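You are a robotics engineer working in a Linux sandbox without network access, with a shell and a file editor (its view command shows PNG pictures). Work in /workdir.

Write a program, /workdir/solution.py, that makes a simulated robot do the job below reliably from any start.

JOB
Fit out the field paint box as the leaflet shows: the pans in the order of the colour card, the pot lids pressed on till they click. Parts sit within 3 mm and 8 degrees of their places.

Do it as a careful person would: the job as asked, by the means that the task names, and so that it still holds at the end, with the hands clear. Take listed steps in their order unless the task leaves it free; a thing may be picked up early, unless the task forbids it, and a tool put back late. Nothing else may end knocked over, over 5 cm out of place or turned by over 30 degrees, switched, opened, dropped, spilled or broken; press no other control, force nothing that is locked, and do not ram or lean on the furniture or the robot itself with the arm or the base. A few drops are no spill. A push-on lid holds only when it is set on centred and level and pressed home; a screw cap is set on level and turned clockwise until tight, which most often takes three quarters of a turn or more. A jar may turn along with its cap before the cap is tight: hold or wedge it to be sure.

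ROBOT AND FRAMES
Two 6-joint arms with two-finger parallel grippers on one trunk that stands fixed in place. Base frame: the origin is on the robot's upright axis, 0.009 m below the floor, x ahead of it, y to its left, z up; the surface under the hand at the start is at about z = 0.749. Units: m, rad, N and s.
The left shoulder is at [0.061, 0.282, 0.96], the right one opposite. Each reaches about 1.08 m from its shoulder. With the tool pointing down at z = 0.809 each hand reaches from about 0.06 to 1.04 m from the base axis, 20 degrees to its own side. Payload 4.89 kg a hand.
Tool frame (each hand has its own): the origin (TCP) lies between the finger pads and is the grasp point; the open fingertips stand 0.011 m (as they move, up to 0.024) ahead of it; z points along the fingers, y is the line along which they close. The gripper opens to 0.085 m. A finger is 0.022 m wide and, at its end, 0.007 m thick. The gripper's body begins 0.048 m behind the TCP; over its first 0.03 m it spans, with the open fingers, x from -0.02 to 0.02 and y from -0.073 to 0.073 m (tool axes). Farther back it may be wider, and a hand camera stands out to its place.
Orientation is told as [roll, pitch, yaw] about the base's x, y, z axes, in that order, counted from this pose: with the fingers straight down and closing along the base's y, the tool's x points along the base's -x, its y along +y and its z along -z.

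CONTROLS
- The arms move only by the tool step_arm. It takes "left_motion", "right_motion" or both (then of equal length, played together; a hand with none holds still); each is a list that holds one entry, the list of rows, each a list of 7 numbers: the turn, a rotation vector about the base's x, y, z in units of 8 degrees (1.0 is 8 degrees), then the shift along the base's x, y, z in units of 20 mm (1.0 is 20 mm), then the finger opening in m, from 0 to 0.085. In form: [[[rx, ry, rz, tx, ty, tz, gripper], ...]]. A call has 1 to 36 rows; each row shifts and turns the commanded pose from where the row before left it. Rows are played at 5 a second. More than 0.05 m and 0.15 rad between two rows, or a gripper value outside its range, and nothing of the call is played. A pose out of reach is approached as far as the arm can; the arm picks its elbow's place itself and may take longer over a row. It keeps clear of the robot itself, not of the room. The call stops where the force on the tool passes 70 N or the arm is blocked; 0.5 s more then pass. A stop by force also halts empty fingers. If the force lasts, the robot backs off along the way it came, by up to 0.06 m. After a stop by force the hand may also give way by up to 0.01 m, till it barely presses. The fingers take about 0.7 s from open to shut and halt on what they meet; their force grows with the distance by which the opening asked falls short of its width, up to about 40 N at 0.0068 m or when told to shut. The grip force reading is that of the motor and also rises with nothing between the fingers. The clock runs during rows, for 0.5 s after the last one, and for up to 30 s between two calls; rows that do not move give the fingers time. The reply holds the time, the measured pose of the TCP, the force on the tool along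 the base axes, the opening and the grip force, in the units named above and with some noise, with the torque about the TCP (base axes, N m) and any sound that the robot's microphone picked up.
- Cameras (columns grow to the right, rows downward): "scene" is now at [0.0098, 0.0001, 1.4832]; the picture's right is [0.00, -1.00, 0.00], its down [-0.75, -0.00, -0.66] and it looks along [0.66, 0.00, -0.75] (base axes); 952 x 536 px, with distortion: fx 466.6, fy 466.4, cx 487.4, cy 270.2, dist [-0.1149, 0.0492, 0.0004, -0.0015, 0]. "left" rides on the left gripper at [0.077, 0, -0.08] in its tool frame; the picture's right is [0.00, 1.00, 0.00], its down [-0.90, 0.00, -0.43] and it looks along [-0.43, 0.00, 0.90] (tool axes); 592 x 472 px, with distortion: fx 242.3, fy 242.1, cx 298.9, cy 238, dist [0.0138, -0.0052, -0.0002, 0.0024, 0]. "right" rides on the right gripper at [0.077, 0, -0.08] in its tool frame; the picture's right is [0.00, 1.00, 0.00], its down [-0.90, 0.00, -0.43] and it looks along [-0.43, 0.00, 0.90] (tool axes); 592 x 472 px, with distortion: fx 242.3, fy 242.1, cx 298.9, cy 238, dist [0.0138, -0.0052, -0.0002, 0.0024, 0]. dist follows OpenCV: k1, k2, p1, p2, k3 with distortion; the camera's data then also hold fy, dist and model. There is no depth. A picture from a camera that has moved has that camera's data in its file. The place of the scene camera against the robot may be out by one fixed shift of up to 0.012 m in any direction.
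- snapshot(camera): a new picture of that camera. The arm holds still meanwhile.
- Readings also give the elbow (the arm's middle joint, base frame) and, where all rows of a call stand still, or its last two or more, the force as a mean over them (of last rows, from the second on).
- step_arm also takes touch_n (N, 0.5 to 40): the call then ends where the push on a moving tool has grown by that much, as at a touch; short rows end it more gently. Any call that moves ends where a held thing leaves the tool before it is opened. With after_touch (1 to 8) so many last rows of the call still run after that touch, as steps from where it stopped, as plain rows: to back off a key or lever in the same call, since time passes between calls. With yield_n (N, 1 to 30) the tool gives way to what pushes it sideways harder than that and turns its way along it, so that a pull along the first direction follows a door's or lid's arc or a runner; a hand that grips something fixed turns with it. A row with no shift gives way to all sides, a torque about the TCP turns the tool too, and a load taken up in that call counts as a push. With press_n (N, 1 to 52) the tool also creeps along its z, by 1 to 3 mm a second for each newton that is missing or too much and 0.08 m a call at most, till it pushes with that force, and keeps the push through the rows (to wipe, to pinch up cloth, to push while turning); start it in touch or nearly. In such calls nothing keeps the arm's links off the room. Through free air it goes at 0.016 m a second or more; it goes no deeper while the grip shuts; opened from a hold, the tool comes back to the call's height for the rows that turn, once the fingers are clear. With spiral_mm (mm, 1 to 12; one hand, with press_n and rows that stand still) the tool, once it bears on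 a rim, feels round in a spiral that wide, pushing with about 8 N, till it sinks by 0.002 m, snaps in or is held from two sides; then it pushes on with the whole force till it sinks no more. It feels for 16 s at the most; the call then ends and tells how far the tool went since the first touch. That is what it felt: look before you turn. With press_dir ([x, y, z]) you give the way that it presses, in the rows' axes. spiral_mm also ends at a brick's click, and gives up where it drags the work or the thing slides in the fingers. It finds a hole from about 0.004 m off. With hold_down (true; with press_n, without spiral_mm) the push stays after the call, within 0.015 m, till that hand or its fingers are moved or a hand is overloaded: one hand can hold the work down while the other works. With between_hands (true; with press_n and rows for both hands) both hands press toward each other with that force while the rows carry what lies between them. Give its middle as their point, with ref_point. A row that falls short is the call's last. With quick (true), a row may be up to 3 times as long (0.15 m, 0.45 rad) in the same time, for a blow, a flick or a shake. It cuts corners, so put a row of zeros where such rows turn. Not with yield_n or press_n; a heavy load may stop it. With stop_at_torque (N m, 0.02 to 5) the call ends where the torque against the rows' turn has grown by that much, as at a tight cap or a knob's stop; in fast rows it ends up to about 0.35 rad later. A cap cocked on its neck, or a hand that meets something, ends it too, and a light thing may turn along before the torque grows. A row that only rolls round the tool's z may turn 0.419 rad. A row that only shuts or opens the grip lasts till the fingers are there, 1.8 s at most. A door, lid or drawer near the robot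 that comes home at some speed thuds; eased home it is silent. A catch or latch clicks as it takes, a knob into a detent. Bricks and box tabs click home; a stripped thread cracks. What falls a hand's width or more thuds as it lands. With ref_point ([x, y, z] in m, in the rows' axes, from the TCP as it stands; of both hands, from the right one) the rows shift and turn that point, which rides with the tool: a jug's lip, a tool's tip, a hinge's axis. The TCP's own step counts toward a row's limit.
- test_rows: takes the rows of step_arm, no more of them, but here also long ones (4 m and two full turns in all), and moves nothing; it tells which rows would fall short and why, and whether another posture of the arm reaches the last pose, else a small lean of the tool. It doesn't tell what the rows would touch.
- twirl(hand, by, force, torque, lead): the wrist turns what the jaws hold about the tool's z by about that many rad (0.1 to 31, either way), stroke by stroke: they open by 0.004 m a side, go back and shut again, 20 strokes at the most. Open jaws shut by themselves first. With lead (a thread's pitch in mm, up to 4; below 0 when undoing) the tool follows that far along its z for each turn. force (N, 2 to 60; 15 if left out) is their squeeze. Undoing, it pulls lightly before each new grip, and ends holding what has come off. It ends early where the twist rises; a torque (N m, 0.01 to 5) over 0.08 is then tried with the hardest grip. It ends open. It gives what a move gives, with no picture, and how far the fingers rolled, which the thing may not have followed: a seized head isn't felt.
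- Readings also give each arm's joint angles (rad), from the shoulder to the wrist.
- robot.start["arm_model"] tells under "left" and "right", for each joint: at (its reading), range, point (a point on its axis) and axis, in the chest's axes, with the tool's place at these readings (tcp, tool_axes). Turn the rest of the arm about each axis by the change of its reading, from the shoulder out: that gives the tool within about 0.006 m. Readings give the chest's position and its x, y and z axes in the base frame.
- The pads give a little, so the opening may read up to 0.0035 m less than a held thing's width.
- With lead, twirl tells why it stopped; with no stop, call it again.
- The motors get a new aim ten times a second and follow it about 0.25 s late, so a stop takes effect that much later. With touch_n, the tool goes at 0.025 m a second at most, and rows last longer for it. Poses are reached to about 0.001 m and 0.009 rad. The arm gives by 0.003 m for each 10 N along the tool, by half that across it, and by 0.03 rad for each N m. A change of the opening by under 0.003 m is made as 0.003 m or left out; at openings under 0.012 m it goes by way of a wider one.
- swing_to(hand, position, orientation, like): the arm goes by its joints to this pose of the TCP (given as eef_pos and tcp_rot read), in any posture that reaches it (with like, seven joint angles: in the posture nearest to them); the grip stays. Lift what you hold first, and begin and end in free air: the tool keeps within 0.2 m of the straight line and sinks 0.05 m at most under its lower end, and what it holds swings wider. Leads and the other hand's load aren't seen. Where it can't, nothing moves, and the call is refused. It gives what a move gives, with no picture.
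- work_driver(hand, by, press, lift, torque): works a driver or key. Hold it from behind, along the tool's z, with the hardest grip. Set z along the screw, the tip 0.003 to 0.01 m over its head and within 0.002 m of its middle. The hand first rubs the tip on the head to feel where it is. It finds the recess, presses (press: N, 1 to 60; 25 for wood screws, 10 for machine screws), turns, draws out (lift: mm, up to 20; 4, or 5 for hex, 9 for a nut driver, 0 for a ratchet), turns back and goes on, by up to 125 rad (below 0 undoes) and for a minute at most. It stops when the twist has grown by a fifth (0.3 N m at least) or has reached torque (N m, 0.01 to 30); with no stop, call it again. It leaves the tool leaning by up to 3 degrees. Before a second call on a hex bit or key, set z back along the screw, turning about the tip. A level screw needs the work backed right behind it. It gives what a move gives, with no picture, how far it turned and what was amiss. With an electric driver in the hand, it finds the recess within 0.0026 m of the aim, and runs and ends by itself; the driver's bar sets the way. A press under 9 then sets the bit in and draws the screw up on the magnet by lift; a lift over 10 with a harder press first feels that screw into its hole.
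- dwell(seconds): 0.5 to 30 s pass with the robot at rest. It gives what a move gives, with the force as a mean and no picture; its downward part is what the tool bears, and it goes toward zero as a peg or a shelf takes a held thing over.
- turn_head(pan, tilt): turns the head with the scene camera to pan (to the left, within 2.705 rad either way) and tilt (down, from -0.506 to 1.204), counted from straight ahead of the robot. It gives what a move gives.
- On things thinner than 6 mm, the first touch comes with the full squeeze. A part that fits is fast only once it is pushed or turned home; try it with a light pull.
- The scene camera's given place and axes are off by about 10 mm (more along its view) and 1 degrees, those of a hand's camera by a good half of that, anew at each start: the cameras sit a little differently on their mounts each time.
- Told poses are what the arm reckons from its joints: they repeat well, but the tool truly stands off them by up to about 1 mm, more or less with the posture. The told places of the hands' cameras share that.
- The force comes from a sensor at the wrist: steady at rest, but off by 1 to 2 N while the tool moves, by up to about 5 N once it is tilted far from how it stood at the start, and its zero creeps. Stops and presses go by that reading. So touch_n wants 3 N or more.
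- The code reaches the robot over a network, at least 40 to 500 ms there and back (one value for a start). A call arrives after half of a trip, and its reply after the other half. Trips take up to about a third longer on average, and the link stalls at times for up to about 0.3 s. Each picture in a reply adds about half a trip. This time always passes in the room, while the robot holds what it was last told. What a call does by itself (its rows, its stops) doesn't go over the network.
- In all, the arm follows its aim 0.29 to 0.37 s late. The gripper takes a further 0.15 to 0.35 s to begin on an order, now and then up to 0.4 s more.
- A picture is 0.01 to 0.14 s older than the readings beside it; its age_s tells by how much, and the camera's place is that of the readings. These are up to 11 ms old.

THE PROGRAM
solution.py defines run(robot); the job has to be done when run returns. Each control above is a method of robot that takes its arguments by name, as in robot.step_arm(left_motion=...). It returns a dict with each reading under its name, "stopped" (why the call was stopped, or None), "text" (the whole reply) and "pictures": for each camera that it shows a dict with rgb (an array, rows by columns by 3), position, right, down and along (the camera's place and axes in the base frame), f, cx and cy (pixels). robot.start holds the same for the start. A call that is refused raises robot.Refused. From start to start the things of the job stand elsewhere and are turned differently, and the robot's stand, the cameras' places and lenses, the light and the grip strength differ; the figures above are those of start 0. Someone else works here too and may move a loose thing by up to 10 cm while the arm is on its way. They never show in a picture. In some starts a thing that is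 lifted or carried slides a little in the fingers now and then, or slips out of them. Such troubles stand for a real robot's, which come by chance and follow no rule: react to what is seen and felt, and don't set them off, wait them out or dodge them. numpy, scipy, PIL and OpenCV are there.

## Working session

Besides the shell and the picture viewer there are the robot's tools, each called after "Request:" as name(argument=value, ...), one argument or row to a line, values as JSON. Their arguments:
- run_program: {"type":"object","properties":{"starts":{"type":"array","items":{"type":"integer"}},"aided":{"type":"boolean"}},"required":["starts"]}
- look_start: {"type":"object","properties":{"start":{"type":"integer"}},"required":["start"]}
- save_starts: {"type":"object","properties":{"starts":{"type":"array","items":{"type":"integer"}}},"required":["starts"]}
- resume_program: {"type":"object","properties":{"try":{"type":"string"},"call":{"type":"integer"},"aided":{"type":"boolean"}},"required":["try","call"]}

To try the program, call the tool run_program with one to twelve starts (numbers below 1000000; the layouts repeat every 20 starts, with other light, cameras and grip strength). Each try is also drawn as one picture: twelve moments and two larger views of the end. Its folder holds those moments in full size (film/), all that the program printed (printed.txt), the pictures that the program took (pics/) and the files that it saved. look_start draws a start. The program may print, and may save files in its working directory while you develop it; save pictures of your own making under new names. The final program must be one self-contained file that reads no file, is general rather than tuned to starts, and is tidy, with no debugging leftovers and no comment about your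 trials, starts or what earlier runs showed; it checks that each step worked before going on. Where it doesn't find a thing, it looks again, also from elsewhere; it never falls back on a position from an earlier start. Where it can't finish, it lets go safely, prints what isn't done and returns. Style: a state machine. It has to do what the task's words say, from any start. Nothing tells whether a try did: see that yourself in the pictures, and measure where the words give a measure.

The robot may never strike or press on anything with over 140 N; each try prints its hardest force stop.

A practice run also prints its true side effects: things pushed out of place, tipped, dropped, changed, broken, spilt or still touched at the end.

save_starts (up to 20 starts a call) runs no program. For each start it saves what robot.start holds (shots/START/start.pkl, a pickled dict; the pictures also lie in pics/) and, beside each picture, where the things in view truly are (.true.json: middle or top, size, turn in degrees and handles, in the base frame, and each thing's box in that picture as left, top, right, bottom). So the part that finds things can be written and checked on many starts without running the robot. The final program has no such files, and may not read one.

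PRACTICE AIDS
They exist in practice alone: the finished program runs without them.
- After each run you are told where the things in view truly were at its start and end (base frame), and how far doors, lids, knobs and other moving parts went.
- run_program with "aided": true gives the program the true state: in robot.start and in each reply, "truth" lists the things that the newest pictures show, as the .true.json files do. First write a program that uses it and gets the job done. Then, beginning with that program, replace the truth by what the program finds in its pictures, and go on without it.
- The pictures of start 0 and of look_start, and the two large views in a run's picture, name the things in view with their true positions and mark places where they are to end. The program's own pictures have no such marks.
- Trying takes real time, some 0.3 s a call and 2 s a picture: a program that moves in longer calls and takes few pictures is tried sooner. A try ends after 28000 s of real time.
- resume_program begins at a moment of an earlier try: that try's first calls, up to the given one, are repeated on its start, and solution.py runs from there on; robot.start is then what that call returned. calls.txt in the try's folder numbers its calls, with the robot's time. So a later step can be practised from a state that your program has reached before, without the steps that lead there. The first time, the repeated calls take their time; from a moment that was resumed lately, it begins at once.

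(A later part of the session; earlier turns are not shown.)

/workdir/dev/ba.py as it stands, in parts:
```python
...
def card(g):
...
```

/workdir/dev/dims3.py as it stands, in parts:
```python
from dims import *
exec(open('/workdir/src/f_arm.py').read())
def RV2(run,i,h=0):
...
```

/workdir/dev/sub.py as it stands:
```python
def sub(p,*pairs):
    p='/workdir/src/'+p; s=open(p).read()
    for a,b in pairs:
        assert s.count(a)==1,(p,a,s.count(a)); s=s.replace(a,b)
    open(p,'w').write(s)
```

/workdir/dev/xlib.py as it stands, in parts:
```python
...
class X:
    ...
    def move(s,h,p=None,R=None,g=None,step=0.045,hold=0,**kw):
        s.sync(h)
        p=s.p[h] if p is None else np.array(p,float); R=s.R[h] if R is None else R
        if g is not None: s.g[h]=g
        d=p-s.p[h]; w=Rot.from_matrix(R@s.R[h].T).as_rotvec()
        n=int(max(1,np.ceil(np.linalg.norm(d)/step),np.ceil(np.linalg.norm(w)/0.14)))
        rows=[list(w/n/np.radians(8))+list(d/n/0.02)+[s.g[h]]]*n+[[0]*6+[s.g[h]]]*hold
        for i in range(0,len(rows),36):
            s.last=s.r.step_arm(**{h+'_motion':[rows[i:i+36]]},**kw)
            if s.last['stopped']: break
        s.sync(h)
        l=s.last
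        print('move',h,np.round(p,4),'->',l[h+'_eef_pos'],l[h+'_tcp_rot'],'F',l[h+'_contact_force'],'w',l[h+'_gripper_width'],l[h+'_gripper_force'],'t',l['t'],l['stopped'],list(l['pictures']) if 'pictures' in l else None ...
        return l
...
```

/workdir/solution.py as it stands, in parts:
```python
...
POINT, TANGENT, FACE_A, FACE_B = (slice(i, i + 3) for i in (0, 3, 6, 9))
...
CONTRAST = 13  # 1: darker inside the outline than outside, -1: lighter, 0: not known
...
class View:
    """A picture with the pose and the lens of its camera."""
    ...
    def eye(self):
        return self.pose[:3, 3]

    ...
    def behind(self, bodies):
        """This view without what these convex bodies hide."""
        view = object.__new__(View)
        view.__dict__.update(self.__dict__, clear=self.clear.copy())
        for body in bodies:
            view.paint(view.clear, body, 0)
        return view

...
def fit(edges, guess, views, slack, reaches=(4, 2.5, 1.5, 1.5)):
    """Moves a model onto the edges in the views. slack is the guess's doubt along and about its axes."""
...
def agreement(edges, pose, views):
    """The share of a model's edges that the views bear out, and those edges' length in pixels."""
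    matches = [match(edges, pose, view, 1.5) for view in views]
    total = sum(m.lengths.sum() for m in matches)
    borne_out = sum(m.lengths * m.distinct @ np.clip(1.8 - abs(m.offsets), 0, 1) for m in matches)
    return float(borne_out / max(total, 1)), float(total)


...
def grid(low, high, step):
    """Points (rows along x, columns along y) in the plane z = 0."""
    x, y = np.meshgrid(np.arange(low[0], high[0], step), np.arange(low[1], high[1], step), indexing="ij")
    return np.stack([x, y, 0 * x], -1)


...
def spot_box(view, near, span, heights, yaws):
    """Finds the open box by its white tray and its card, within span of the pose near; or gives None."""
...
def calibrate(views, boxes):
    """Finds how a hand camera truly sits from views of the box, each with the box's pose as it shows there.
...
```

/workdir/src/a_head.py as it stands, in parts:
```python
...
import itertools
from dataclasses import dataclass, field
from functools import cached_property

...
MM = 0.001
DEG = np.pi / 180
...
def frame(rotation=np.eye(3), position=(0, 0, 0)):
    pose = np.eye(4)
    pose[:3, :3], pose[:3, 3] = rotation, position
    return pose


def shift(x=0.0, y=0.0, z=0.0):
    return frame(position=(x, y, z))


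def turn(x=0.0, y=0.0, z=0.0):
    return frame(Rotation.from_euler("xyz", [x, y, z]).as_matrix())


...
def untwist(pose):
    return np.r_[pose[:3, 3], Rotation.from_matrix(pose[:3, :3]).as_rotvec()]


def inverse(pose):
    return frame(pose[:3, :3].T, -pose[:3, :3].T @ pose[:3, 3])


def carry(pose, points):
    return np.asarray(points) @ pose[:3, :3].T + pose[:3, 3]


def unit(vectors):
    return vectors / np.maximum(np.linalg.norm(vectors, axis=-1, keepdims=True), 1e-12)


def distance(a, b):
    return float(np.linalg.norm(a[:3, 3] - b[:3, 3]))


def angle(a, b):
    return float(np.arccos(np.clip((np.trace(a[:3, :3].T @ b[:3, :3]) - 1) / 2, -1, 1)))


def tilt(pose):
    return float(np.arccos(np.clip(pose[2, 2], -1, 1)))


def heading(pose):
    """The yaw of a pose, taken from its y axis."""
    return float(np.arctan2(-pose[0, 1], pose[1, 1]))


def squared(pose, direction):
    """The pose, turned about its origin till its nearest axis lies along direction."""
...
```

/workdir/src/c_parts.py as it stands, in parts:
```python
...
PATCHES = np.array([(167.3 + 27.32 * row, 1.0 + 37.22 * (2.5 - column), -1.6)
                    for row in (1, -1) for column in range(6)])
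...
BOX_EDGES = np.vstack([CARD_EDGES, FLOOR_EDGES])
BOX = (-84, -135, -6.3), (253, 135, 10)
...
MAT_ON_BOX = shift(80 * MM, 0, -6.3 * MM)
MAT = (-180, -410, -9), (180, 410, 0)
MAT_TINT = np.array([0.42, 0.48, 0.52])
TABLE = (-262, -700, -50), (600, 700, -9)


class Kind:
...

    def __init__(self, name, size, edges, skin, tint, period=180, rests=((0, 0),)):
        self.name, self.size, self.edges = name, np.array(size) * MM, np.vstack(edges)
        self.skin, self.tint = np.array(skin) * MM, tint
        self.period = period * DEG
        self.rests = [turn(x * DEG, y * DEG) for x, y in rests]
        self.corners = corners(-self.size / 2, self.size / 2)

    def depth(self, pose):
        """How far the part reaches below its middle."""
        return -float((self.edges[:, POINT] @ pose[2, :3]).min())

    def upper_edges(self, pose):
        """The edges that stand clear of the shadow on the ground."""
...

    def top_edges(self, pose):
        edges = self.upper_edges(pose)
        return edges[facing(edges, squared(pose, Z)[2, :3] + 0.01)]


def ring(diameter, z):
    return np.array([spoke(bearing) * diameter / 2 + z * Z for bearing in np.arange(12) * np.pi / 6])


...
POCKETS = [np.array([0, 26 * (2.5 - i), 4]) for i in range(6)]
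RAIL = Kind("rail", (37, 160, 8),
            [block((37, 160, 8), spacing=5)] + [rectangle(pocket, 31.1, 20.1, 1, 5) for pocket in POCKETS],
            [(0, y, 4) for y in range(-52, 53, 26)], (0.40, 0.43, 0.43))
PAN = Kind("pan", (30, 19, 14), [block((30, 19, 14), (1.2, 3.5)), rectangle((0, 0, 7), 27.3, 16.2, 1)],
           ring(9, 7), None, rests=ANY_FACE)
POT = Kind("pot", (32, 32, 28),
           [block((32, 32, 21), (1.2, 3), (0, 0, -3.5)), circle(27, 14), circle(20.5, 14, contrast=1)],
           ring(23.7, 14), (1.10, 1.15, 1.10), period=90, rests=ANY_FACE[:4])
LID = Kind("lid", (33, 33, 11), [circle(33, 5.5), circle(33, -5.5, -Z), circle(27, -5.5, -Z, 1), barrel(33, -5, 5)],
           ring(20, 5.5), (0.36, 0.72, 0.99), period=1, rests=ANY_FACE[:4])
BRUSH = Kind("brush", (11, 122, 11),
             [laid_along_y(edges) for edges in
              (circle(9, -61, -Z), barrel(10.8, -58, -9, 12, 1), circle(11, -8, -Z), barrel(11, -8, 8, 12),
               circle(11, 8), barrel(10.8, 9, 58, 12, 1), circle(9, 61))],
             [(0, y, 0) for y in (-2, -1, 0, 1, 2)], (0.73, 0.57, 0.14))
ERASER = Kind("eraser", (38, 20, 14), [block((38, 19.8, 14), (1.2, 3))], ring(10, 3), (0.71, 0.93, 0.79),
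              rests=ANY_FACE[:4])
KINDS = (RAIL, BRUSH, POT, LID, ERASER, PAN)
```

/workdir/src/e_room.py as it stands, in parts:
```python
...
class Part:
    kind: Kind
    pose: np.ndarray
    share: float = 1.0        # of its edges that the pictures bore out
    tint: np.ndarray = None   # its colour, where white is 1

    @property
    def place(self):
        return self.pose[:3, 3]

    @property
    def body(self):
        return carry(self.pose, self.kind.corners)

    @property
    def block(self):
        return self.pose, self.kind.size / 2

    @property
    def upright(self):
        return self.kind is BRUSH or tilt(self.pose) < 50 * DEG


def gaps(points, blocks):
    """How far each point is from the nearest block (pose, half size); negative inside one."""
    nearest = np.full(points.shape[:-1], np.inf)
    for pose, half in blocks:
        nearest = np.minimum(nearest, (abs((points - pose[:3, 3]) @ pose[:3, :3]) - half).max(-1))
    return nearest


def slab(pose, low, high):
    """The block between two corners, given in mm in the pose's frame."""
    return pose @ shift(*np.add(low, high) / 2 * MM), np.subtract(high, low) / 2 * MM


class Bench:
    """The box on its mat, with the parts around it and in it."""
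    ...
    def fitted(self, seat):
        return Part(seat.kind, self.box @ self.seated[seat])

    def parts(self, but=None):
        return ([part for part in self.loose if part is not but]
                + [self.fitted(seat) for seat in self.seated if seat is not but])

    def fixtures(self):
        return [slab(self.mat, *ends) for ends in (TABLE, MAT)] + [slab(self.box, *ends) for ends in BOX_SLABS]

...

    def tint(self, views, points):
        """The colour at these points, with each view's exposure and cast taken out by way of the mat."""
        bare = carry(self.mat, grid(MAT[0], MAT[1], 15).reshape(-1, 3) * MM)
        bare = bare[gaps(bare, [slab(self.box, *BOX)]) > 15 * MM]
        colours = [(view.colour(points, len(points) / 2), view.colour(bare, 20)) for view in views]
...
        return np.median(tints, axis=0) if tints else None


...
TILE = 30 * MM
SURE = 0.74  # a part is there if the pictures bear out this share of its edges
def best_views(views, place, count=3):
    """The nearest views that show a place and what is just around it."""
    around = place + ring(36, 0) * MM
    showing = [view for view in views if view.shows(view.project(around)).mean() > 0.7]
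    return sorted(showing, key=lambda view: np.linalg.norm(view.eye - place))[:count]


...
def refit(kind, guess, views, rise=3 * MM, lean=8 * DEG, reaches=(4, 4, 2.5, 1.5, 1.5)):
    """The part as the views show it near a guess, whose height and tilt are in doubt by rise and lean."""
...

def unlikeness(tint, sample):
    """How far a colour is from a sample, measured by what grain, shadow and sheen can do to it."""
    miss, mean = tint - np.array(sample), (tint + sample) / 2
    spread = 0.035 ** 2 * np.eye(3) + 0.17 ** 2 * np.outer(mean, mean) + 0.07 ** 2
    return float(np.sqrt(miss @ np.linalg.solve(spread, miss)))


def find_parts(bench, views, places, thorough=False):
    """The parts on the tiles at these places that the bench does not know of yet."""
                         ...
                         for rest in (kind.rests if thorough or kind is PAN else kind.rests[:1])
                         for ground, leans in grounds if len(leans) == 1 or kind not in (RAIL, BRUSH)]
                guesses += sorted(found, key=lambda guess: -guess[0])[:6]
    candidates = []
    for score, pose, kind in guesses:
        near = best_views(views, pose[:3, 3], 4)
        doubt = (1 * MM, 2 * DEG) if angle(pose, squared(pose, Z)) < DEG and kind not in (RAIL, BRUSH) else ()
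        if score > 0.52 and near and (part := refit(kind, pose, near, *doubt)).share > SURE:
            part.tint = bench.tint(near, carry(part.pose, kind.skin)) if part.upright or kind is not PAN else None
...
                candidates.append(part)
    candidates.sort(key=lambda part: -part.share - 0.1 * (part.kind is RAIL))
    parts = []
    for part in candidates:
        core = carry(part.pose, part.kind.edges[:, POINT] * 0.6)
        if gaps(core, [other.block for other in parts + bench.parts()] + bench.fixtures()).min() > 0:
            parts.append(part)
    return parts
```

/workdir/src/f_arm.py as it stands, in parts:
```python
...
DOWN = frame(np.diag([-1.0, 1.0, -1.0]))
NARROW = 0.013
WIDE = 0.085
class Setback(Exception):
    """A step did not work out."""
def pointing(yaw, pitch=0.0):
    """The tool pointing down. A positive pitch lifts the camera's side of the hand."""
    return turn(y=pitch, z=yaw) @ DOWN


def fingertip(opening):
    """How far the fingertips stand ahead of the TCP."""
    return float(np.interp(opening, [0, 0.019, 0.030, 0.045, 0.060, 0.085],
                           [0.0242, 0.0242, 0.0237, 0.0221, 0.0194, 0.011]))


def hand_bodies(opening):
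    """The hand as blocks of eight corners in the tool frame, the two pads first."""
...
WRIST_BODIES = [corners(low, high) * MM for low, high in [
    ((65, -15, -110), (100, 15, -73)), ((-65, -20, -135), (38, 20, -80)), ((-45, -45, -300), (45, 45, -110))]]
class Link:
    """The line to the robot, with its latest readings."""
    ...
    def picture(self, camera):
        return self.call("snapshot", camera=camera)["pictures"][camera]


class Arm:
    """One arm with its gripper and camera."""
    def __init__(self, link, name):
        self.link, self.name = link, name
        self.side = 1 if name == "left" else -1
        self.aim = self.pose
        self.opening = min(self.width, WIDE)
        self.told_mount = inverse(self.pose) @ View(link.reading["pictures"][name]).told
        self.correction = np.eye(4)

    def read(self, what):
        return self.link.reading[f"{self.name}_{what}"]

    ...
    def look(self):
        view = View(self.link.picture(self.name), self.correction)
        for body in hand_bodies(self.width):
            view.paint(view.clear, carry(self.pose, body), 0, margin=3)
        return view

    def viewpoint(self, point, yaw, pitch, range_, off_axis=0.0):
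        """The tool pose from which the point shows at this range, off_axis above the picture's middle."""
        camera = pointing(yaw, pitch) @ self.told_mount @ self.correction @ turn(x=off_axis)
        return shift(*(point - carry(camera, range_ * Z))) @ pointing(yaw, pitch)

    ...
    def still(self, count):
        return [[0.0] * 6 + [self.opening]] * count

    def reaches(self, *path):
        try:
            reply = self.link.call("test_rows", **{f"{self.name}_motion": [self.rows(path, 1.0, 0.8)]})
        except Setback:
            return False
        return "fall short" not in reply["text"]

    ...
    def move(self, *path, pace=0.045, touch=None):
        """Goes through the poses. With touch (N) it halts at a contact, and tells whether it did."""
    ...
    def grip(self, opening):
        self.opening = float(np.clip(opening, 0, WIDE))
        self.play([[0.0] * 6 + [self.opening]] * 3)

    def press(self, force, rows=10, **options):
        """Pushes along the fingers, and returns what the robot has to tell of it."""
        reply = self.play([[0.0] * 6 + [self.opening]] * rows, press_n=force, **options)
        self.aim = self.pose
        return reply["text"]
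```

```bash
cd /workdir && python3 - <<'EOF'
import sys; sys.path.insert(0,'dev')
from sub import sub
sub('c_parts.py',
('def __init__(self, name, size, edges, skin, tint, period=180, rests=((0, 0),)):','def __init__(self, name, size, edges, skin, tint, bite, period=180, rests=((0, 0),)):'),
('''        self.skin, self.tint = np.array(skin) * MM, tint
        self.period = period * DEG
''','''        self.skin, self.tint = np.array(skin) * MM, tint  # where its colour shows, and that colour
        self.bite = bite * MM                             # how far down its sides the fingers go
        self.period = period * DEG                        # the turn about z after which it looks the same
'''),
('''    def top_edges(''','''    def twin(self, pose, like):
        """Of the poses in which the part looks the same, the one nearest to like."""
        if self is BRUSH:
            up = like[:3, 2] @ pose[:3, :3]
            pose = pose @ turn(y=np.arctan2(up[0], up[2]))
        local = inverse(pose) @ like
        yaw = np.arctan2(local[1, 0] - local[0, 1], local[0, 0] + local[1, 1])
        return pose @ turn(z=round(yaw / self.period) * self.period)

    def settled(self, pose):
        """The pose without a tilt that is too slight to be true."""
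        if self is BRUSH:
            pose = self.twin(pose, np.eye(4))
        level = squared(pose, Z)
        return level if abs(self.corners @ (pose - level)[2, :3]).max() < 1.5 * MM else pose

    def top_edges('''),
('(0.40, 0.43, 0.43))','(0.40, 0.43, 0.43), bite=6)'),('None, rests','None, bite=7, rests'),('period=90','bite=17, period=90'),('period=1,','bite=8.5, period=1,'),
('0.14))','0.14), bite=9)'),('0.79),\n              rests','0.79),\n              bite=7, rests'),
('''KINDS = (RAIL, BRUSH, POT, LID, ERASER, PAN)
''','''KINDS = (RAIL, BRUSH, POT, LID, ERASER, PAN)


@dataclass(eq=False)
class Seat:
    """A part's place: on the part in the carrier's seat, or else on the tray's floor."""
    name: str
    kind: Kind
    middle: tuple
    carrier: "Seat" = None
    patch: int = None
    yaw: float = 0.0

    @property
    def offset(self):
        return shift(*np.multiply(self.middle, MM)) @ turn(z=self.yaw)


RAILS = [Seat("far rail", RAIL, (45, 34, 4)), Seat("near rail", RAIL, (-15, 34, 4))]
PANS = [Seat(f"pan {i + 1} of the card", PAN, POCKETS[i % 6] + 2.5 * Z, RAILS[i // 6], i) for i in range(12)]
POTS = [Seat("far pot", POT, (45, -96, 14)), Seat("near pot", POT, (-16, -96, 14))]
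LIDS = [Seat(f"lid of the {pot.name}", LID, (0, 0, 12.7), pot) for pot in POTS]
SEATS = RAILS + PANS + POTS + LIDS + [Seat("brush", BRUSH, (-60, 34, 8.5)),
                                      Seat("eraser", ERASER, (-60, -96, 7), yaw=-90 * DEG)]
'''))
sub('e_room.py',
('''    share: float = 1.0        # of its edges that the pictures bore out
    tint: np.ndarray = None   # its colour, where white is 1
''','''    share: float = 1.0                         # of its edges that the pictures bore out
    tints: list = field(default_factory=list)  # its colour in each picture, where white is 1
'''),
('''    def parts(self, but=None):
        return ([part for part in self.loose if part is not but]
                + [self.fitted(seat) for seat in self.seated if seat is not but])
''','''    def goal(self, seat):
        return (self.fitted(seat.carrier).pose if seat.carrier else self.box) @ seat.offset

    def parts(self, *but):
        return ([part for part in self.loose if part not in but]
                + [self.fitted(seat) for seat in self.seated if seat not in but])

    def missing(self, kind):
        """How many parts of this kind are still to be found."""
        return (sum(seat.kind is kind and seat not in self.seated for seat in SEATS)
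                - sum(part.kind is kind for part in self.loose))

    @property
    def ceiling(self):
        """A height at which a fingertip or a carried part passes over everything."""
        return max([self.mat[2, 3] + POT.size[2]] + [part.body[:, 2].max() for part in self.parts()]) + 12 * MM
'''),
('''    def tint(self, views, points):
        """The colour at these points, with each view's''','''    def tints(self, views, points):
        """The colours at these points, with each view's'''),
('''        tints = [colour / mat * MAT_TINT for colour, mat in colours if colour is not None and mat is not None]
        return np.median(tints, axis=0) if tints else None
''','''        return [colour / mat * MAT_TINT for colour, mat in colours if colour is not None and mat is not None]

    def unhidden(self, views, part, *but):
        """The views without what other parts hide of this one."""
        others = self.parts(part, *but)
        return [view.behind([other.body for other in others if hides(other, part, view.eye)]) for view in views]
'''),
('''def slab(''','''def hides(other, part, eye):
    """Whether the other part stands between the part's upper edges and the eye."""
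    points = carry(part.pose, part.kind.top_edges(part.pose)[:, POINT])
    sights = points + unit(eye - points) * np.arange(3, 70, 3)[:, None, None] * MM
    return gaps(sights, [other.block]).min() < 0


def slab('''),
('''def unlikeness(tint, sample):
    """How far a colour is from a sample, measured by what grain, shadow and sheen can do to it."""
    miss, mean = tint - np.array(sample), (tint + sample) / 2
''','''def unlikeness(tints, samples):
    """How far a colour is from a sample, measured by what grain, shadow and sheen can do to it."""
    tint, sample = np.median(tints, axis=0), np.median(samples, axis=0)
    miss, mean = tint - sample, (tint + sample) / 2
'''),
('''            part.tint = bench.tint(near, carry(part.pose, kind.skin)) if part.upright or kind is not PAN else None
            if kind is PAN or part.tint is not None and unlikeness(part.tint, kind.tint) < 4:
''','''            part.pose = kind.settled(part.pose)
            if part.upright or kind is not PAN:
                part.tints = bench.tints(near, carry(part.pose, kind.skin))
            if kind is PAN or part.tints and unlikeness(part.tints, [kind.tint]) < 4:
'''),
('''        if gaps(core, [other.block for other in parts + bench.parts()] + bench.fixtures()).min() > 0:
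''','''        blocks = [other.block for other in parts + bench.parts()] + bench.fixtures()
        rests_on_something = gaps(carry(part.pose, part.kind.edges[:, POINT]) - 3 * MM * Z, blocks).min() < 0
        wanted = sum(other.kind is part.kind for other in parts) < bench.missing(part.kind)
        if wanted and rests_on_something and gaps(core, blocks).min() > 0:
'''))
sub('c_parts.py',('''TABLE = (-262, -700, -50), (600, 700, -9)
''','''TABLE = (-262, -700, -50), (600, 700, -9)
'''))
EOF
cat > src/g_plan.py <<'EOF'
# ---------------------------------------------------------------- choosing a grasp

@dataclass
class Grasp:
    """A way to take a part."""
    tool: np.ndarray  # in the part's frame
    width: float
    opening: float
    cost: float
    square: bool      # whether the part can go into its seat like this


@cache
def hand_points(opening):
    shares = corners_weights = np.einsum("ia,jb,kc->ijkabc", *[np.linspace([1, 0], [0, 1], n) for n in (8, 5, 3)])
    return np.vstack([shares.reshape(-1, 8) @ body for body in hand_bodies(opening) + WRIST_BODIES])


def awkwardness(tool):
    """What speaks against this orientation of the hand; infinite if the camera or the wrist comes too low."""
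    lean = np.arccos(-tool[2, 2].clip(-1, 1))
    if lean > 61 * DEG or tool[2, 0] < np.sin(-37 * DEG) or abs(heading(tool)) > 150 * DEG:
        return np.inf
    return (lean / (40 * DEG)) ** 2 + (heading(tool) / (110 * DEG)) ** 4


def crowding(bench, part, tool, opening):
    """What speaks against the hand standing here; large if it would touch something."""
    points = carry(tool, hand_points(round(opening, 4)))
    others = [other.block for other in bench.parts(part) if distance(other.pose, tool) < 0.2]
    beyond = [slab(bench.mat @ shift(0.205) @ turn(y=22 * DEG), (0, -700, -20), (200, 700, 300)),
              slab(bench.mat, (-500, -900, 0), (500, -640, 500))]
    return sum(max(0.0, wanted - gaps(points, blocks).min() / MM) ** 2 * weight
               for blocks, wanted, weight in ((bench.fixtures(), 1.9, 4), (others, 3, 0.7), (beyond, 10, 0.02)))


def grasps(bench, part):
    """The ways to take a part where it lies, the best first."""
    kind, found = part.kind, []
    for spin, slant in itertools.product(range(0, 360, 15 if kind is LID else 90), range(-180, 180, 5)):
        axes = turn(slant * DEG, 0, spin * DEG) @ pointing(90 * DEG)
        proper = spin % round(kind.period / DEG) == 0
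        width, cost = kind.size[0 if proper else 1], awkwardness(part.pose @ axes)
        if width > WIDE or np.isinf(cost) or slant % 90 not in (0, 20, 35, 45, 55, 70):
            continue
        bite = kind.bite + (2 * MM if slant % 90 else 0)
        top = kind.depth(inverse(axes)) if kind not in (RAIL, BRUSH) else kind.size[2] / 2 + abs(axes[2, 0]) * 11 * MM
        options = []
        for shallower, margin in itertools.product((0, 1.5, 3), (9, 5)):
            tool = axes @ shift(z=bite - shallower * MM - top - fingertip(width))
            opening = width + margin * MM
            extra = 0.25 * shallower ** 2 + 0.15 * (9 - margin) + crowding(bench, part, part.pose @ tool, opening)
            options.append(Grasp(tool, width, opening, cost + extra, proper and slant == 0))
        found.append(min(options, key=lambda grasp: grasp.cost))
    return sorted(found, key=lambda grasp: grasp.cost)


def free_spots(bench, part, side):
    """Bare places on one side of the mat where a hand works at ease, the best first."""
    radius = np.linalg.norm(part.kind.size) / 2
    spots = carry(bench.mat, grid(np.add(MAT[0], radius / MM + 5), np.subtract(MAT[1], radius / MM + 5), 10) * MM)
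    spots = spots.reshape(-1, 3)
    room = gaps(spots, [other.block for other in bench.parts(part)] + [slab(bench.box, *BOX)]) - radius
    cost = np.linalg.norm(spots[:, :2] - (0.58, 0.25 * side), axis=1) + 8 * np.maximum(0, 30 * MM - room)
    chosen = []
    for i in np.argsort(cost):
        if room[i] > 0 and len(chosen) < 3 and all(np.linalg.norm(spots[i] - spot) > 0.06 for spot in chosen):
            chosen.append(spots[i])
    return chosen


def landings(bench, part, grasp, side):
    """Poses in which a part, so held, can be put on the mat, with their costs. Upright is best."""
    found = []
    for spot, rest in itertools.product(free_spots(bench, part, side), part.kind.rests):
        held = rest @ grasp.tool
        for yaw in (90, -90, 45, -45, 0) if abs(held[2, 1]) < 0.1 else ():
            pose = shift(*spot + part.kind.depth(rest) * Z) @ turn(z=yaw * DEG - heading(held)) @ rest
            tool = pose @ grasp.tool
            if np.isfinite(cost := awkwardness(tool)):
                cost += 8 * tilt(rest) / (90 * DEG) + (1 if tilt(rest) > 0 and abs(yaw) < 90 else 0)
                cost += 5 * np.linalg.norm(carry(tool, -0.15 * Z)[:2] - (0.58, 0.2 * side))
                found.append((cost + crowding(bench, part, tool, grasp.width + 6 * MM), pose))
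    return sorted(found, key=lambda landing: landing[0])


def drawn_back(bench, tool):
    """The tool, moved back along the fingers till it passes over everything."""
    lowest = carry(tool, hand_points(NARROW))[:, 2].min()
    return tool @ shift(z=-max(45 * MM, (bench.ceiling - lowest) / -tool[2, 2]))


def raised(bench, tool, points):
    """The tool, raised till these points, which go with it, pass over everything."""
    lowest = min(points[:, 2].min(), carry(tool, hand_points(NARROW))[:, 2].min())
    return shift(z=max(0.0, bench.ceiling - lowest)) @ tool


EOF
cat > src/h_job.py <<'EOF'
# ---------------------------------------------------------------- the job

class State(Enum):
    FIND_BOX = auto()
    SURVEY = auto()
    SEARCH = auto()
    CHOOSE = auto()
    PLAN = auto()
    PICK = auto()
    SET_ASIDE = auto()
    INSERT = auto()
    PRESS_LID = auto()
    CHECK = auto()
    RECOVER = auto()
    INSPECT = auto()
    FINISH = auto()
    DONE = auto()


class Job:
    """The state machine. Each state has a method of its name, which returns the next state."""
    TRIES = 8      # at one seat
    SURVEYS = 5    # in all

    def __init__(self, robot):
        self.link = Link(robot)
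        self.arms = [Arm(self.link, "left"), Arm(self.link, "right")]
        self.arm = self.bench = self.seat = self.part = self.grasp = self.landing = None
        self.hold = None      # the pose of the part in the tool's frame, while it is held
        self.lost_at = None
        self.card = [[] for _ in PATCHES]
        self.tries = Counter()
        self.given_up = set()

    def run(self):
        state = State.FIND_BOX
        while state is not State.DONE:
            try:
                state = getattr(self, state.name.lower())()
            except Setback as setback:
                print(f"{state.name}: {setback}")
                self.tries["setback"] += 1
                hopeless = self.bench is None or self.tries["setback"] > 60
                state = State.DONE if state is State.FINISH else State.FINISH if hopeless else State.RECOVER
        undone = [seat.name for seat in SEATS if not self.bench or seat not in self.bench.seated]
        print("Not done: " + ", ".join(undone) if undone else "The paint box is fitted out.")

    # ---- moving about

    def park(self, arm):
        arm.opening = NARROW
        middle = self.bench.box[1, 3] if self.bench else 0.0
        height = self.bench.box[2, 3] + 0.25 if self.bench else arm.pose[2, 3]
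        arm.move(shift(0.5, middle + 0.38 * arm.side, height) @ DOWN)

    def use(self, arm):
        if self.arm not in (None, arm):
            self.park(self.arm)
        self.arm = arm

    def arms_for(self, place):
        """Both arms, the one on the side of this place first."""
        return self.arms if carry(inverse(self.bench.mat), place)[1] > 0 else self.arms[::-1]

    def rise(self):
        tool = self.arm.aim
        load = tool[None, :3, 3] if self.hold is None else carry(tool @ self.hold, self.part.kind.corners)
        self.arm.move(raised(self.bench, tool, load), pace=0.02)

    def look_at(self, place, yaw=0.0, pitch=10 * DEG, range_=0.22):
        """A list of one view of the place, or of none if the hand cannot get there."""
        for more in (0, -10, 15, 30, -25):
            tool = self.arm.viewpoint(place, heading(self.bench.mat) + yaw, pitch + more * DEG, range_, 12 * DEG)
            if crowding(self.bench, None, tool, NARROW) < 2 and self.arm.reaches(tool):
                self.arm.opening = NARROW
                self.arm.move(tool)
                return [self.arm.look()]
        return []

    # ---- seeing

    def find_box(self):
        for arm in self.arms:
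            self.park(arm)
        pan, tilt_ = self.link.reading["head pan, tilt"]
        for left, down in ((0, 0), (0, 0.2), (0.35, 0), (-0.35, 0), (0, -0.25)):
            if left or down:
                self.link.call("turn_head", pan=pan + left, tilt=tilt_ + down)
            box = spot_box(View(self.link.picture("scene")), shift(0.55, 0, 0.755), 0.3, [0],
                           np.arange(-30, 31, 2) * DEG)
            if box is not None:
                self.bench = Bench(squared(box, Z))
                return State.SURVEY
        raise Setback("the box is not to be seen")

    def calibration_views(self):
        """Looks at the box from several sides, to learn how this hand's camera sits."""
        bench, views, boxes = self.bench, [], []
        for yaw, pitch, range_, x in ((0, 0, 0.27, 70), (50, -12, 0.18, 100), (90, 20, 0.19, 70),
                                      (-90, 20, 0.19, 70), (-50, -12, 0.18, 100)):
            for view in self.look_at(carry(bench.box, x * MM * X), yaw * DEG, pitch * DEG, range_):
                heights = np.arange(-1, 2) * 0.005 if views else np.arange(-4, 5) * 0.01
                box = spot_box(view, bench.box, 0.03 if views else 0.12, heights, np.arange(-4, 5, 2) * DEG)
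                if box is not None:
                    bench.box = bench.box if views else squared(box, Z)
                    views.append(view)
                    boxes.append(box)
        if len(views) < 3:
            raise Setback(f"the {self.arm.name} hand's camera does not see the box")
        self.arm.correction, bench.box, _ = calibrate(views, boxes)
        bench.mat = bench.box @ MAT_ON_BOX
        return views

    def recalibrate(self, views):
        bench = self.bench
        boxes = [fit(BOX_EDGES, bench.box, [view], (2 * MM,) * 3 + (0.3 * DEG,) * 3) for view in views]
        good = [(view, box) for view, box in zip(views, boxes) if agreement(BOX_EDGES, box, [view])[0] > 0.6]
        self.arm.correction, bench.box, miss = calibrate(*zip(*good))
        note("calibrated", miss, bench.box[:3, 3] * 1000, heading(bench.box) / DEG)
        bench.mat = bench.box @ MAT_ON_BOX
        for view in views:
            view.pose = view.told @ self.arm.correction
        for tints, patch in zip(self.card, PATCHES):
            tints += bench.tints(views, carry(bench.box, (patch + ring(16, 0)) * MM))
        self.arm.calibrated = True

    def take_stock(self, views, places, thorough):
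        """Forgets the loose parts that are no longer where they were, and finds those that are missing."""
        bench = self.bench
        for part in list(bench.loose):
            near = best_views(bench.unhidden(views, part), part.place)
            if len(near) > 1 and refit(part.kind, part.pose, near, 1 * MM, 2 * DEG).share < SURE - 0.1:
                bench.loose.remove(part)
        found = find_parts(bench, views, places, thorough)
        bench.loose += found
        for part in found: note("found", part.kind.name, part.share, carry(inverse(bench.box), part.place) * 1000, tilt(part.pose) / DEG)

    def survey(self):
        """Each hand looks over its half of the table; from other sides each time, and then into the box too."""
        bench, round_ = self.bench, self.tries["survey"]
        self.tries["survey"] += 1
        for arm in self.arms:
            self.use(arm)
            views = [] if arm.calibrated else self.calibration_views()
            columns = (40, 190, 340, 490) if round_ else (170, 365)
            for i, y in enumerate(columns):
                for x in (-170, -30, 110)[::-1 if i % 2 else 1]:
                    views += self.look_at(carry(bench.mat, np.array([x, y * arm.side, 0]) * MM),
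                                          (0, 35, -35, 70, -70)[round_ % 5] * DEG)
            if not arm.calibrated:
                self.recalibrate(views)
            tiles = grid((-0.245, -0.015), (0.26, 0.56) if round_ else (0.2, 0.47), TILE).reshape(-1, 3)
            places = carry(bench.mat, tiles * [1, arm.side, 1])
            outside = gaps(places + 5 * MM * Z, [slab(bench.box, *BOX)]) > 0
            self.take_stock(views, places if round_ else places[outside], thorough=round_ > 1)
        return State.CHOOSE

    def search(self):
        """Looks around the place where a part was lost."""
        self.use(self.arms_for(self.lost_at)[0])
        middle = np.r_[self.lost_at[:2], self.bench.mat[2, 3]]
        views = [view for x, y, yaw in ((-1, -1, 25), (1, -1, 25), (1, 1, -25), (-1, 1, -25))
                 for view in self.look_at(middle + np.array([x, y, 0]) * 45 * MM, yaw * DEG)]
        tiles = grid((-0.15, -0.15), (0.151, 0.151), TILE).reshape(-1, 3)
        for radius, thorough in ((0.14, False), (0.07, True)):
            if any(map(self.bench.missing, KINDS)):
                self.take_stock(views, middle + tiles[np.linalg.norm(tiles, axis=1) < radius], thorough)
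        return State.CHOOSE

    def find_paint(self, pan):
        """Settles which way a pan on its side faces, by a look at each of the two faces in question."""
        self.use(self.arms_for(pan.place)[0])
        other_way = pan.pose @ (turn(y=np.pi) if abs(pan.pose[2, 1]) > 0.7 else turn(x=np.pi))
        views = [view for sign in (1, -1) for view in self.look_at(pan.place + sign * 0.08 * pan.pose[:3, 2], range_=0.17)]
        views = self.bench.unhidden(views, pan)
        if views:
            poses = [PAN.settled(refit(PAN, pose, views, 1 * MM, 4 * DEG).pose) for pose in (pan.pose, other_way)]
            paint = PAN.edges[PAN.edges[:, CONTRAST] > 0]
            note("paint", [agreement(paint, pose, views) for pose in poses], [tilt(pose) / DEG for pose in poses])
            pan.pose = max(poses, key=lambda pose: np.prod(np.subtract(agreement(paint, pose, views), (0.5, 0))))

    # ---- deciding

    def pan_for(self, seat):
        """The loose pan of this seat's colour, once all of them are matched to the card's open patches."""
        pans = [part for part in self.bench.loose if part.kind is PAN and part.tints]
        seats = [other for other in PANS if other not in self.bench.seated]
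        costs = [[unlikeness(pan.tints, self.card[other.patch]) ** 2 for pan in pans] for other in seats]
        return {seats[i]: pans[j] for i, j in zip(*linear_sum_assignment(costs))}.get(seat)

    def choose(self):
        bench = self.bench
        self.seat = seat = next((seat for seat in SEATS if seat not in bench.seated and seat not in self.given_up
                                 and (seat.carrier is None or seat.carrier in bench.seated)), None)
        if seat is None:
            return State.INSPECT
        if bench.missing(seat.kind) and self.tries["survey"] < self.SURVEYS:
            return State.SURVEY
        parts = [part for part in bench.loose if part.kind is seat.kind]
        tipped = [part for part in parts if not part.upright and self.tries["righting"] < 12]
        if tipped:
            self.part, counted = tipped[0], "righting"
        elif seat.kind is PAN:
            self.part, counted = self.pan_for(seat), seat
        else:
            self.part, counted = min(parts, key=lambda part: distance(part.pose, bench.goal(seat)), default=None), seat
        self.tries[counted] += 1
        if self.part is None or self.tries[seat] > self.TRIES:
            self.given_up.add(seat)
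            return State.CHOOSE
        return State.PLAN

    def plan(self):
        """Picks the hand and the grasp. A part that cannot go straight to its seat goes by way of the mat."""
        bench, part = self.bench, self.part
        if part.kind is PAN and abs(part.pose[2, 2]) < 0.5:
            self.find_paint(part)
        options = []
        for grasp, (rank, arm) in itertools.product(grasps(bench, part)[:24], enumerate(self.arms_for(part.place))):
            cost = grasp.cost + rank * (1 + 30 * abs(carry(inverse(bench.mat), part.place)[1]))
            if grasp.square:
                options.append((cost, arm, grasp, None))
            options += [(cost + 4 + more, arm, grasp, pose) for more, pose in landings(bench, part, grasp, arm.side)[:6]]
        out_of_reach = set()
        for cost, arm, grasp, landing in sorted(options, key=lambda option: option[0]):
            if (arm, id(grasp)) in out_of_reach or cost > 60:
                continue
            self.use(arm)
            tool = part.pose @ grasp.tool
            path = [drawn_back(bench, tool), tool]
            if not arm.reaches(*path):
                out_of_reach.add((arm, id(grasp)))
            elif landing is None or arm.reaches(*path, shift(z=0.05) @ landing @ grasp.tool, landing @ grasp.tool):
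                self.grasp, self.landing = grasp, landing
                note("plan", self.seat.name, arm.name, cost, "yaw", heading(tool) / DEG, "lean", 180 - tilt(tool) / DEG, "aside" if landing is not None else "", len(out_of_reach))
                return State.PICK
        raise Setback(f"no hand can take the {part.kind.name}")

    # ---- handling

    def pick(self):
        bench, arm, part, grasp = self.bench, self.arm, self.part, self.grasp
        arm.opening = grasp.opening
        arm.move(drawn_back(bench, part.pose @ grasp.tool))
        views = bench.unhidden([arm.look()], part)
        seen = refit(part.kind, part.pose, views, 0.3 * MM, 0.5 * DEG)
        note("pre", seen.share, (seen.place - part.place) * 1000, angle(seen.pose, part.pose) / DEG)
        if seen.share < 0.6 or distance(seen.pose, part.pose) > 5 * MM:
            raise Setback(f"the {part.kind.name} is not where it was")
        part.pose = part.kind.twin(part.kind.settled(seen.pose), part.pose)
        if part.kind is PAN and self.landing is None:
            part.tints += bench.tints(views, carry(part.pose, PAN.skin))
            if self.pan_for(self.seat) is not part:
                return State.CHOOSE
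        tool = part.pose @ grasp.tool
        if arm.move(tool @ shift(z=-25 * MM), tool, pace=5 * MM, touch=6):
            note("touched", distance(arm.pose, tool) * 1000)
            if distance(arm.pose, tool) > 2.5 * MM:
                raise Setback(f"the fingers met something on their way to the {part.kind.name}")
            arm.move(arm.pose @ shift(z=-1.5 * MM))
        arm.grip(grasp.width - 4 * MM)
        note("gripped", (arm.width - grasp.width) * 1000, arm.read("gripper_force"), arm.read("contact_force"), (arm.pose - tool)[:3, 3] * 1000)
        self.hold = inverse(arm.pose) @ part.pose
        self.hold[1, 3] = 0.0
        self.confirm_hold()
        self.rise()
        return State.INSERT if self.landing is None else State.SET_ASIDE

    def confirm_hold(self):
        if not -3.3 * MM < self.arm.width - self.grasp.width < 3 * MM:
            raise Setback(f"the fingers do not hold the {self.part.kind.name}")

    def bring_over(self, pose):
        """Carries the part to above a pose, and sees how it now sits in the fingers. Returns that view."""
        arm, part = self.arm, self.part
        arm.move(raised(self.bench, pose @ inverse(self.hold), carry(pose, part.kind.corners)))
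        self.confirm_hold()
        view = arm.look()
        seen = in_fingers(part.kind, arm.pose, self.hold, view)
        note("in hand", seen.share, untwist(inverse(arm.pose) @ seen.pose @ inverse(frame(self.hold[:3, :3]))) * np.repeat([1000, 1 / DEG], 3) - np.r_[self.hold[:3, 3] * 1000, 0, 0, 0])
        if seen.share > 0.55:
            self.hold = inverse(arm.pose) @ seen.pose
        part.pose = arm.pose @ self.hold
        return view

    def lower(self, pose, beyond):
        """Lowers the part to the pose and on by beyond, till it bears. Returns how far above the pose it is."""
        tool = pose @ inverse(self.hold)
        if not self.arm.move(shift(z=20 * MM) @ tool, shift(z=8 * MM) @ tool, pace=5 * MM, touch=6):
            self.arm.move(shift(z=-beyond) @ tool, pace=1 * MM, touch=5)
        self.part.pose = self.arm.pose @ self.hold
        note("lowered", (self.part.pose - pose)[:3, 3] * 1000, self.arm.read("contact_force"), self.link.reading["stopped"])
        return self.part.place[2] - pose[2, 3]

    def let_go(self):
        self.arm.grip(self.grasp.width + 4 * MM)
        self.hold = None

    def set_aside(self):
        bench, arm, part = self.bench, self.arm, self.part
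        self.bring_over(self.landing)
        self.lower(self.landing, 5 * MM)
        self.let_go()
        arm.move(drawn_back(bench, arm.aim), pace=0.02)
        views = self.look_at(self.landing[:3, 3], 30 * DEG, range_=0.18) + self.look_at(self.landing[:3, 3] + 0.05 * Y)
        views = bench.unhidden(views, part)
        seen = refit(part.kind, self.landing, views, 1 * MM, 2 * DEG)
        note("aside", seen.share, (seen.place - self.landing[:3, 3]) * 1000)
        if seen.share < SURE:
            raise Setback(f"the {part.kind.name} did not stay as it was put down")
        part.pose = part.kind.settled(seen.pose)
        if part.upright:
            part.tints += bench.tints(views, carry(part.pose, part.kind.skin))
        return State.CHOOSE

    def sight_seat(self, view):
        """The pose of the seat as this view shows it."""
        bench, seat = self.bench, self.seat
        view = view.behind([self.part.body]) if self.hold is not None else view
        if seat.carrier:
            carrier = bench.fitted(seat.carrier)
            seen = refit(carrier.kind, carrier.pose, bench.unhidden([view], carrier, seat.carrier), 0.3 * MM, 0.1 * DEG,
                         (3, 2.5, 1.5, 1.5))
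            base, share = seen.pose, seen.share
        else:
            views = [view.behind([part.body for part in bench.parts()])]
            base = fit(BOX_EDGES, bench.box, views, (MM, MM, 0.3 * MM, 0.05 * DEG, 0.05 * DEG, 0.3 * DEG))
            share = agreement(BOX_EDGES, base, views)[0]
        goal = squared(base @ seat.offset, Z)
        note("seat", share, (goal - bench.goal(seat))[:3, 3] * 1000, (heading(goal) - heading(bench.goal(seat))) / DEG)
        if share < 0.5:
            raise Setback(f"the place of the {seat.name} is not where it was")
        return goal

    def insert(self):
        bench, arm, seat, kind = self.bench, self.arm, self.seat, self.part.kind
        for yaw in (90, -90):
            self.hold = kind.twin(self.hold, inverse(pointing(yaw * DEG)))
            tool = bench.goal(seat) @ inverse(self.hold)
            if arm.reaches(shift(z=0.04) @ tool, tool):
                break
        for _ in range(3):
            goal = self.sight_seat(self.bring_over(bench.goal(seat)))
            if self.lower(goal, 3 * MM) < (5 if kind is LID else 1.8) * MM:
                self.let_go()
                return State.PRESS_LID if kind is LID else State.CHECK
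            self.rise()
        raise Setback(f"the {seat.name} does not go in")

    def press_lid(self):
        arm = self.arm
        top = self.part.place + LID.size[2] / 2 * Z
        tool = shift(*top + fingertip(NARROW) * Z) @ pointing(heading(arm.pose))
        arm.move(shift(z=6 * MM) @ tool, pace=0.01)
        arm.grip(NARROW)
        arm.move(shift(z=-4 * MM) @ tool, pace=1.5 * MM, touch=4)
        note("lid touch", (arm.pose - tool)[:3, 3] * 1000, arm.read("contact_force"))
        for force in (20, 35, 52):
            text = arm.press(force)
            note("press", force, (arm.pose - tool)[:3, 3] * 1000, text)
            if "click" in text:
                return State.CHECK
        raise Setback("the lid did not click")

    def check(self):
        bench, seat, part = self.bench, self.seat, self.part
        self.arm.move(drawn_back(bench, self.arm.aim), pace=0.02)
        view = self.arm.look()
        goal = self.sight_seat(view)
        part.pose = goal
        seen = refit(part.kind, goal, bench.unhidden([view], part, seat.carrier), 1 * MM, 3 * DEG)
        pose = part.kind.twin(seen.pose, goal)
        note("check", seen.share, untwist(inverse(goal) @ pose) * np.repeat([1000, 1 / DEG], 3))
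        if seen.share < 0.55 or distance(pose, goal) > 2.5 * MM or angle(pose, goal) > 6 * DEG:
            raise Setback(f"the {seat.name} does not sit right")
        bench.loose.remove(part)
        slip = inverse(goal) @ pose
        bench.seated[seat] = inverse(bench.box) @ bench.goal(seat) @ shift(*slip[:2, 3]) @ turn(z=heading(slip))
        return State.CHOOSE

    def recover(self):
        """Puts down what is held, gets clear, and looks for the part anew."""
        arm, part = self.arm, self.part
        if self.hold is not None:
            self.lost_at = (arm.pose @ self.hold)[:3, 3]
            self.let_go()
        elif part is not None:
            self.lost_at = part.place
        self.rise()
        if part not in self.bench.loose:
            return State.CHOOSE
        self.bench.loose.remove(part)
        return State.SEARCH

    def inspect(self):
        for yaw in (0, 40, -40):
            self.look_at(self.bench.box[:3, 3], yaw * DEG, range_=0.2)
        return State.FINISH

    def finish(self):
        for arm in self.arms:
            self.park(arm)
        return State.DONE


def run(robot):
    Job(robot).run()
EOF
python3 - <<'EOF'
import sys; sys.path.insert(0,'dev')
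from sub import sub
sub('a_head.py',('from dataclasses import dataclass, field\nfrom functools import cached_property','from collections import Counter\nfrom dataclasses import dataclass, field\nfrom enum import Enum, auto\nfrom functools import cache, cached_property'))
sub('g_plan.py',('shares = corners_weights = ','shares = '))
sub('f_arm.py',('        self.correction = np.eye(4)\n','        self.correction, self.calibrated = np.eye(4), False\n'),('[[0.0] * 6 + [self.opening]] * 3','self.still(3)'),('[[0.0] * 6 + [self.opening]] * rows','self.still(rows)'))
sub('e_room.py',('''def unlikeness(''','''def in_fingers(kind, tool, hold, view):
    """A held part as the view shows it. It may have slid or turned between the pads since its pose was hold."""
    edges = kind.upper_edges(frame(DOWN[:3, :3] @ hold[:3, :3]))
    slack = np.sqrt(np.square([[2 * MM, 0.5 * MM, 1 * MM], [0.5 * DEG, 3 * DEG, DEG]]) @ np.square(hold[:3, :3]))
    best = Part(kind, tool @ hold, 0.0)
    for turned, out, aside in itertools.product((0, -15, 15), (0, 4), (0, -4, 4, -8, 8)):
        guess = frame(turn(y=turned * DEG)[:3, :3] @ hold[:3, :3], hold[:3, 3] + np.array([aside, 0, out]) * MM)
        pose = fit(edges, tool @ guess, [view], slack.ravel(), (5, 4, 2.5, 1.5, 1.5))
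        share = agreement(edges, pose, [view])[0]
        if share > best.share + 0.05:
            best = Part(kind, kind.twin(pose, tool @ hold), share)
        if best.share > 0.85:
            break
    return best


def unlikeness('''))
EOF
cat > dev/log.py <<'EOF'


import pickle as _pickle, time as _time
_N=[0]; _nf=[]
def _fmt(a):
    if isinstance(a,(np.ndarray,list,tuple)): return '['+' '.join(_fmt(b) for b in a)+']'
    return f'{a:.2f}' if isinstance(a,(float,np.floating)) else str(a)
def note(*a):
    if not _nf: _nf.append(open('notes.txt','w'))
    _nf[0].write(f'{_N[0]} '+' '.join(map(_fmt,a))+'\n'); _nf[0].flush()
_print=print
def print(*a): note('##',*a); _print(*a)
class _Log:
    def __init__(self, robot):
        self._r=robot; self.Refused=robot.Refused; self.start=robot.start
        self._f=open('log.pkl','wb'); self._put('start',{},robot.start)
    def _put(self,name,kw,rep):
        if isinstance(rep,dict) and rep.get('pictures'):
            rep=dict(rep,pictures={c:dict(p,rgb=None) for c,p in rep['pictures'].items()})
        _pickle.dump((name,kw,rep),self._f); self._f.flush()
    def __getattr__(self,name):
        def call(**kw):
            _N[0]+=1
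            if _N[0]>_MAXCALLS: raise _Stop()
            try: rep=getattr(self._r,name)(**kw)
            except self.Refused as e:
                self._put(name,kw,str(e)); raise
            self._put(name,kw,rep); return rep
        return call
class _Stop(BaseException): pass
_run=run
def run(robot):
    t=_time.time(); c=_time.process_time()
    try: _run(_Log(robot))
    except _Stop: print('cut')
    print('real',round(_time.time()-t),'cpu',round(_time.process_time()-c))
EOF
cat > build.sh <<'EOF'
#!/bin/bash
# dev build: build.sh [maxcalls];  final: build.sh final
cd /workdir
if [ "$1" = final ]; then cat src/[a-z]_*.py | grep -v 'note("' > solution.py
else (cat src/[a-z]_*.py dev/log.py; echo "_MAXCALLS=${1:-1500}") > solution.py; fi
python3 -c "import ast;ast.parse(open('/workdir/solution.py').read())"; wc -l solution.py
EOF
chmod +x build.sh; ./build.sh 200; echo 'note=print' >> dev/off.py; python3 -c "
import pickle; s=pickle.load(open('shots/0/start.pkl','rb')); print(s.keys())"
```

```text
1422 solution.py
dict_keys(['stopped', 'text', 't', 'left_eef_pos', 'left_tcp_rot', 'left_contact_force', 'left_wrist_torque', 'left_gripper_width', 'left_gripper_force', 'left_joint angles', 'left_elbow', 'right_eef_pos', 'right_tcp_rot', 'right_contact_force', 'right_wrist_torque', 'right_gripper_width', 'right_gripper_force', 'right_joint angles', 'right_elbow', 'chest position', 'chest axes', 'head pan, tilt', 'pictures', 'arm_model'])
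```

Request:
run_program(
  starts=[8],
)

```text
start 8: the program ran to its end; ended at 296 s after 200 calls; force stops 0; side effects: none; picture: runs/011_start8/film.png
truly, at the start (base frame, m): pan rail middle [0.749, 0.268, 0.755], turned 75.0 degrees; pan rail middle [0.683, -0.368, 0.755], turned 134.0 degrees; yellow watercolour pan middle [0.376, -0.205, 0.749], turned 107.0 degrees; orange watercolour pan middle [0.459, 0.332, 0.758], turned 33.0 degrees; red watercolour pan middle [0.433, -0.375, 0.758], turned -164.0 degrees; pink watercolour pan middle [0.548, 0.36, 0.758], turned -153.0 degrees; purple watercolour pan middle [0.466, 0.259, 0.758], turned -110.0 degrees; blue watercolour pan middle [0.556, -0.229, 0.758], turned 46.0 degrees; teal watercolour pan middle [0.4, 0.163, 0.749], turned -37.0 degrees; green watercolour pan middle [0.531, -0.292, 0.758], turned -95.0 degrees; beige watercolour pan middle [0.392, 0.073, 0.749], turned -172.0 degrees; brown watercolour pan middle [0.397, -0.112, 0.749], turned 120.0 degrees; grey watercolour pan middle [0.439, -0.31, 0.758], turned 4.0 degrees; black watercolour pan middle [0.385, -0.008, 0.749], turned 93.0 degrees; water pot middle [0.621, 0.2, 0.765], turned -99.0 degrees; water pot middle [0.674, -0.227, 0.765], turned -157.0 degrees
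truly, at the end (base frame, m): pan rail middle [0.578, 0.041, 0.761], turned 88.0 degrees; pan rail middle [0.517, 0.043, 0.761], turned -92.0 degrees; yellow watercolour pan middle [0.581, 0.106, 0.767], turned -92.0 degrees; orange watercolour pan middle [0.578, 0.053, 0.771], turned 88.0 degrees; red watercolour pan middle [0.433, -0.375, 0.758], turned -164.0 degrees; pink watercolour pan middle [0.548, 0.36, 0.758], turned -153.0 degrees; purple watercolour pan middle [0.466, 0.259, 0.758], turned -110.0 degrees; blue watercolour pan middle [0.556, -0.229, 0.758], turned 46.0 degrees; teal watercolour pan middle [0.4, 0.163, 0.749], turned -37.0 degrees; green watercolour pan middle [0.531, -0.292, 0.758], turned -95.0 degrees; beige watercolour pan middle [0.392, 0.073, 0.749], turned -172.0 degrees; brown watercolour pan middle [0.397, -0.112, 0.749], turned 120.0 degrees; grey watercolour pan middle [0.439, -0.31, 0.758], turned 4.0 degrees; black watercolour pan middle [0.385, -0.008, 0.749], turned 93.0 degrees; water pot middle [0.621, 0.2, 0.765], turned -99.0 degrees; water pot middle [0.674, -0.227, 0.765], turned -157.0 degrees
PICK: the pan is not where it was
INSERT: the pan 2 of the card does not go in
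cut
real 218 cpu 45
```

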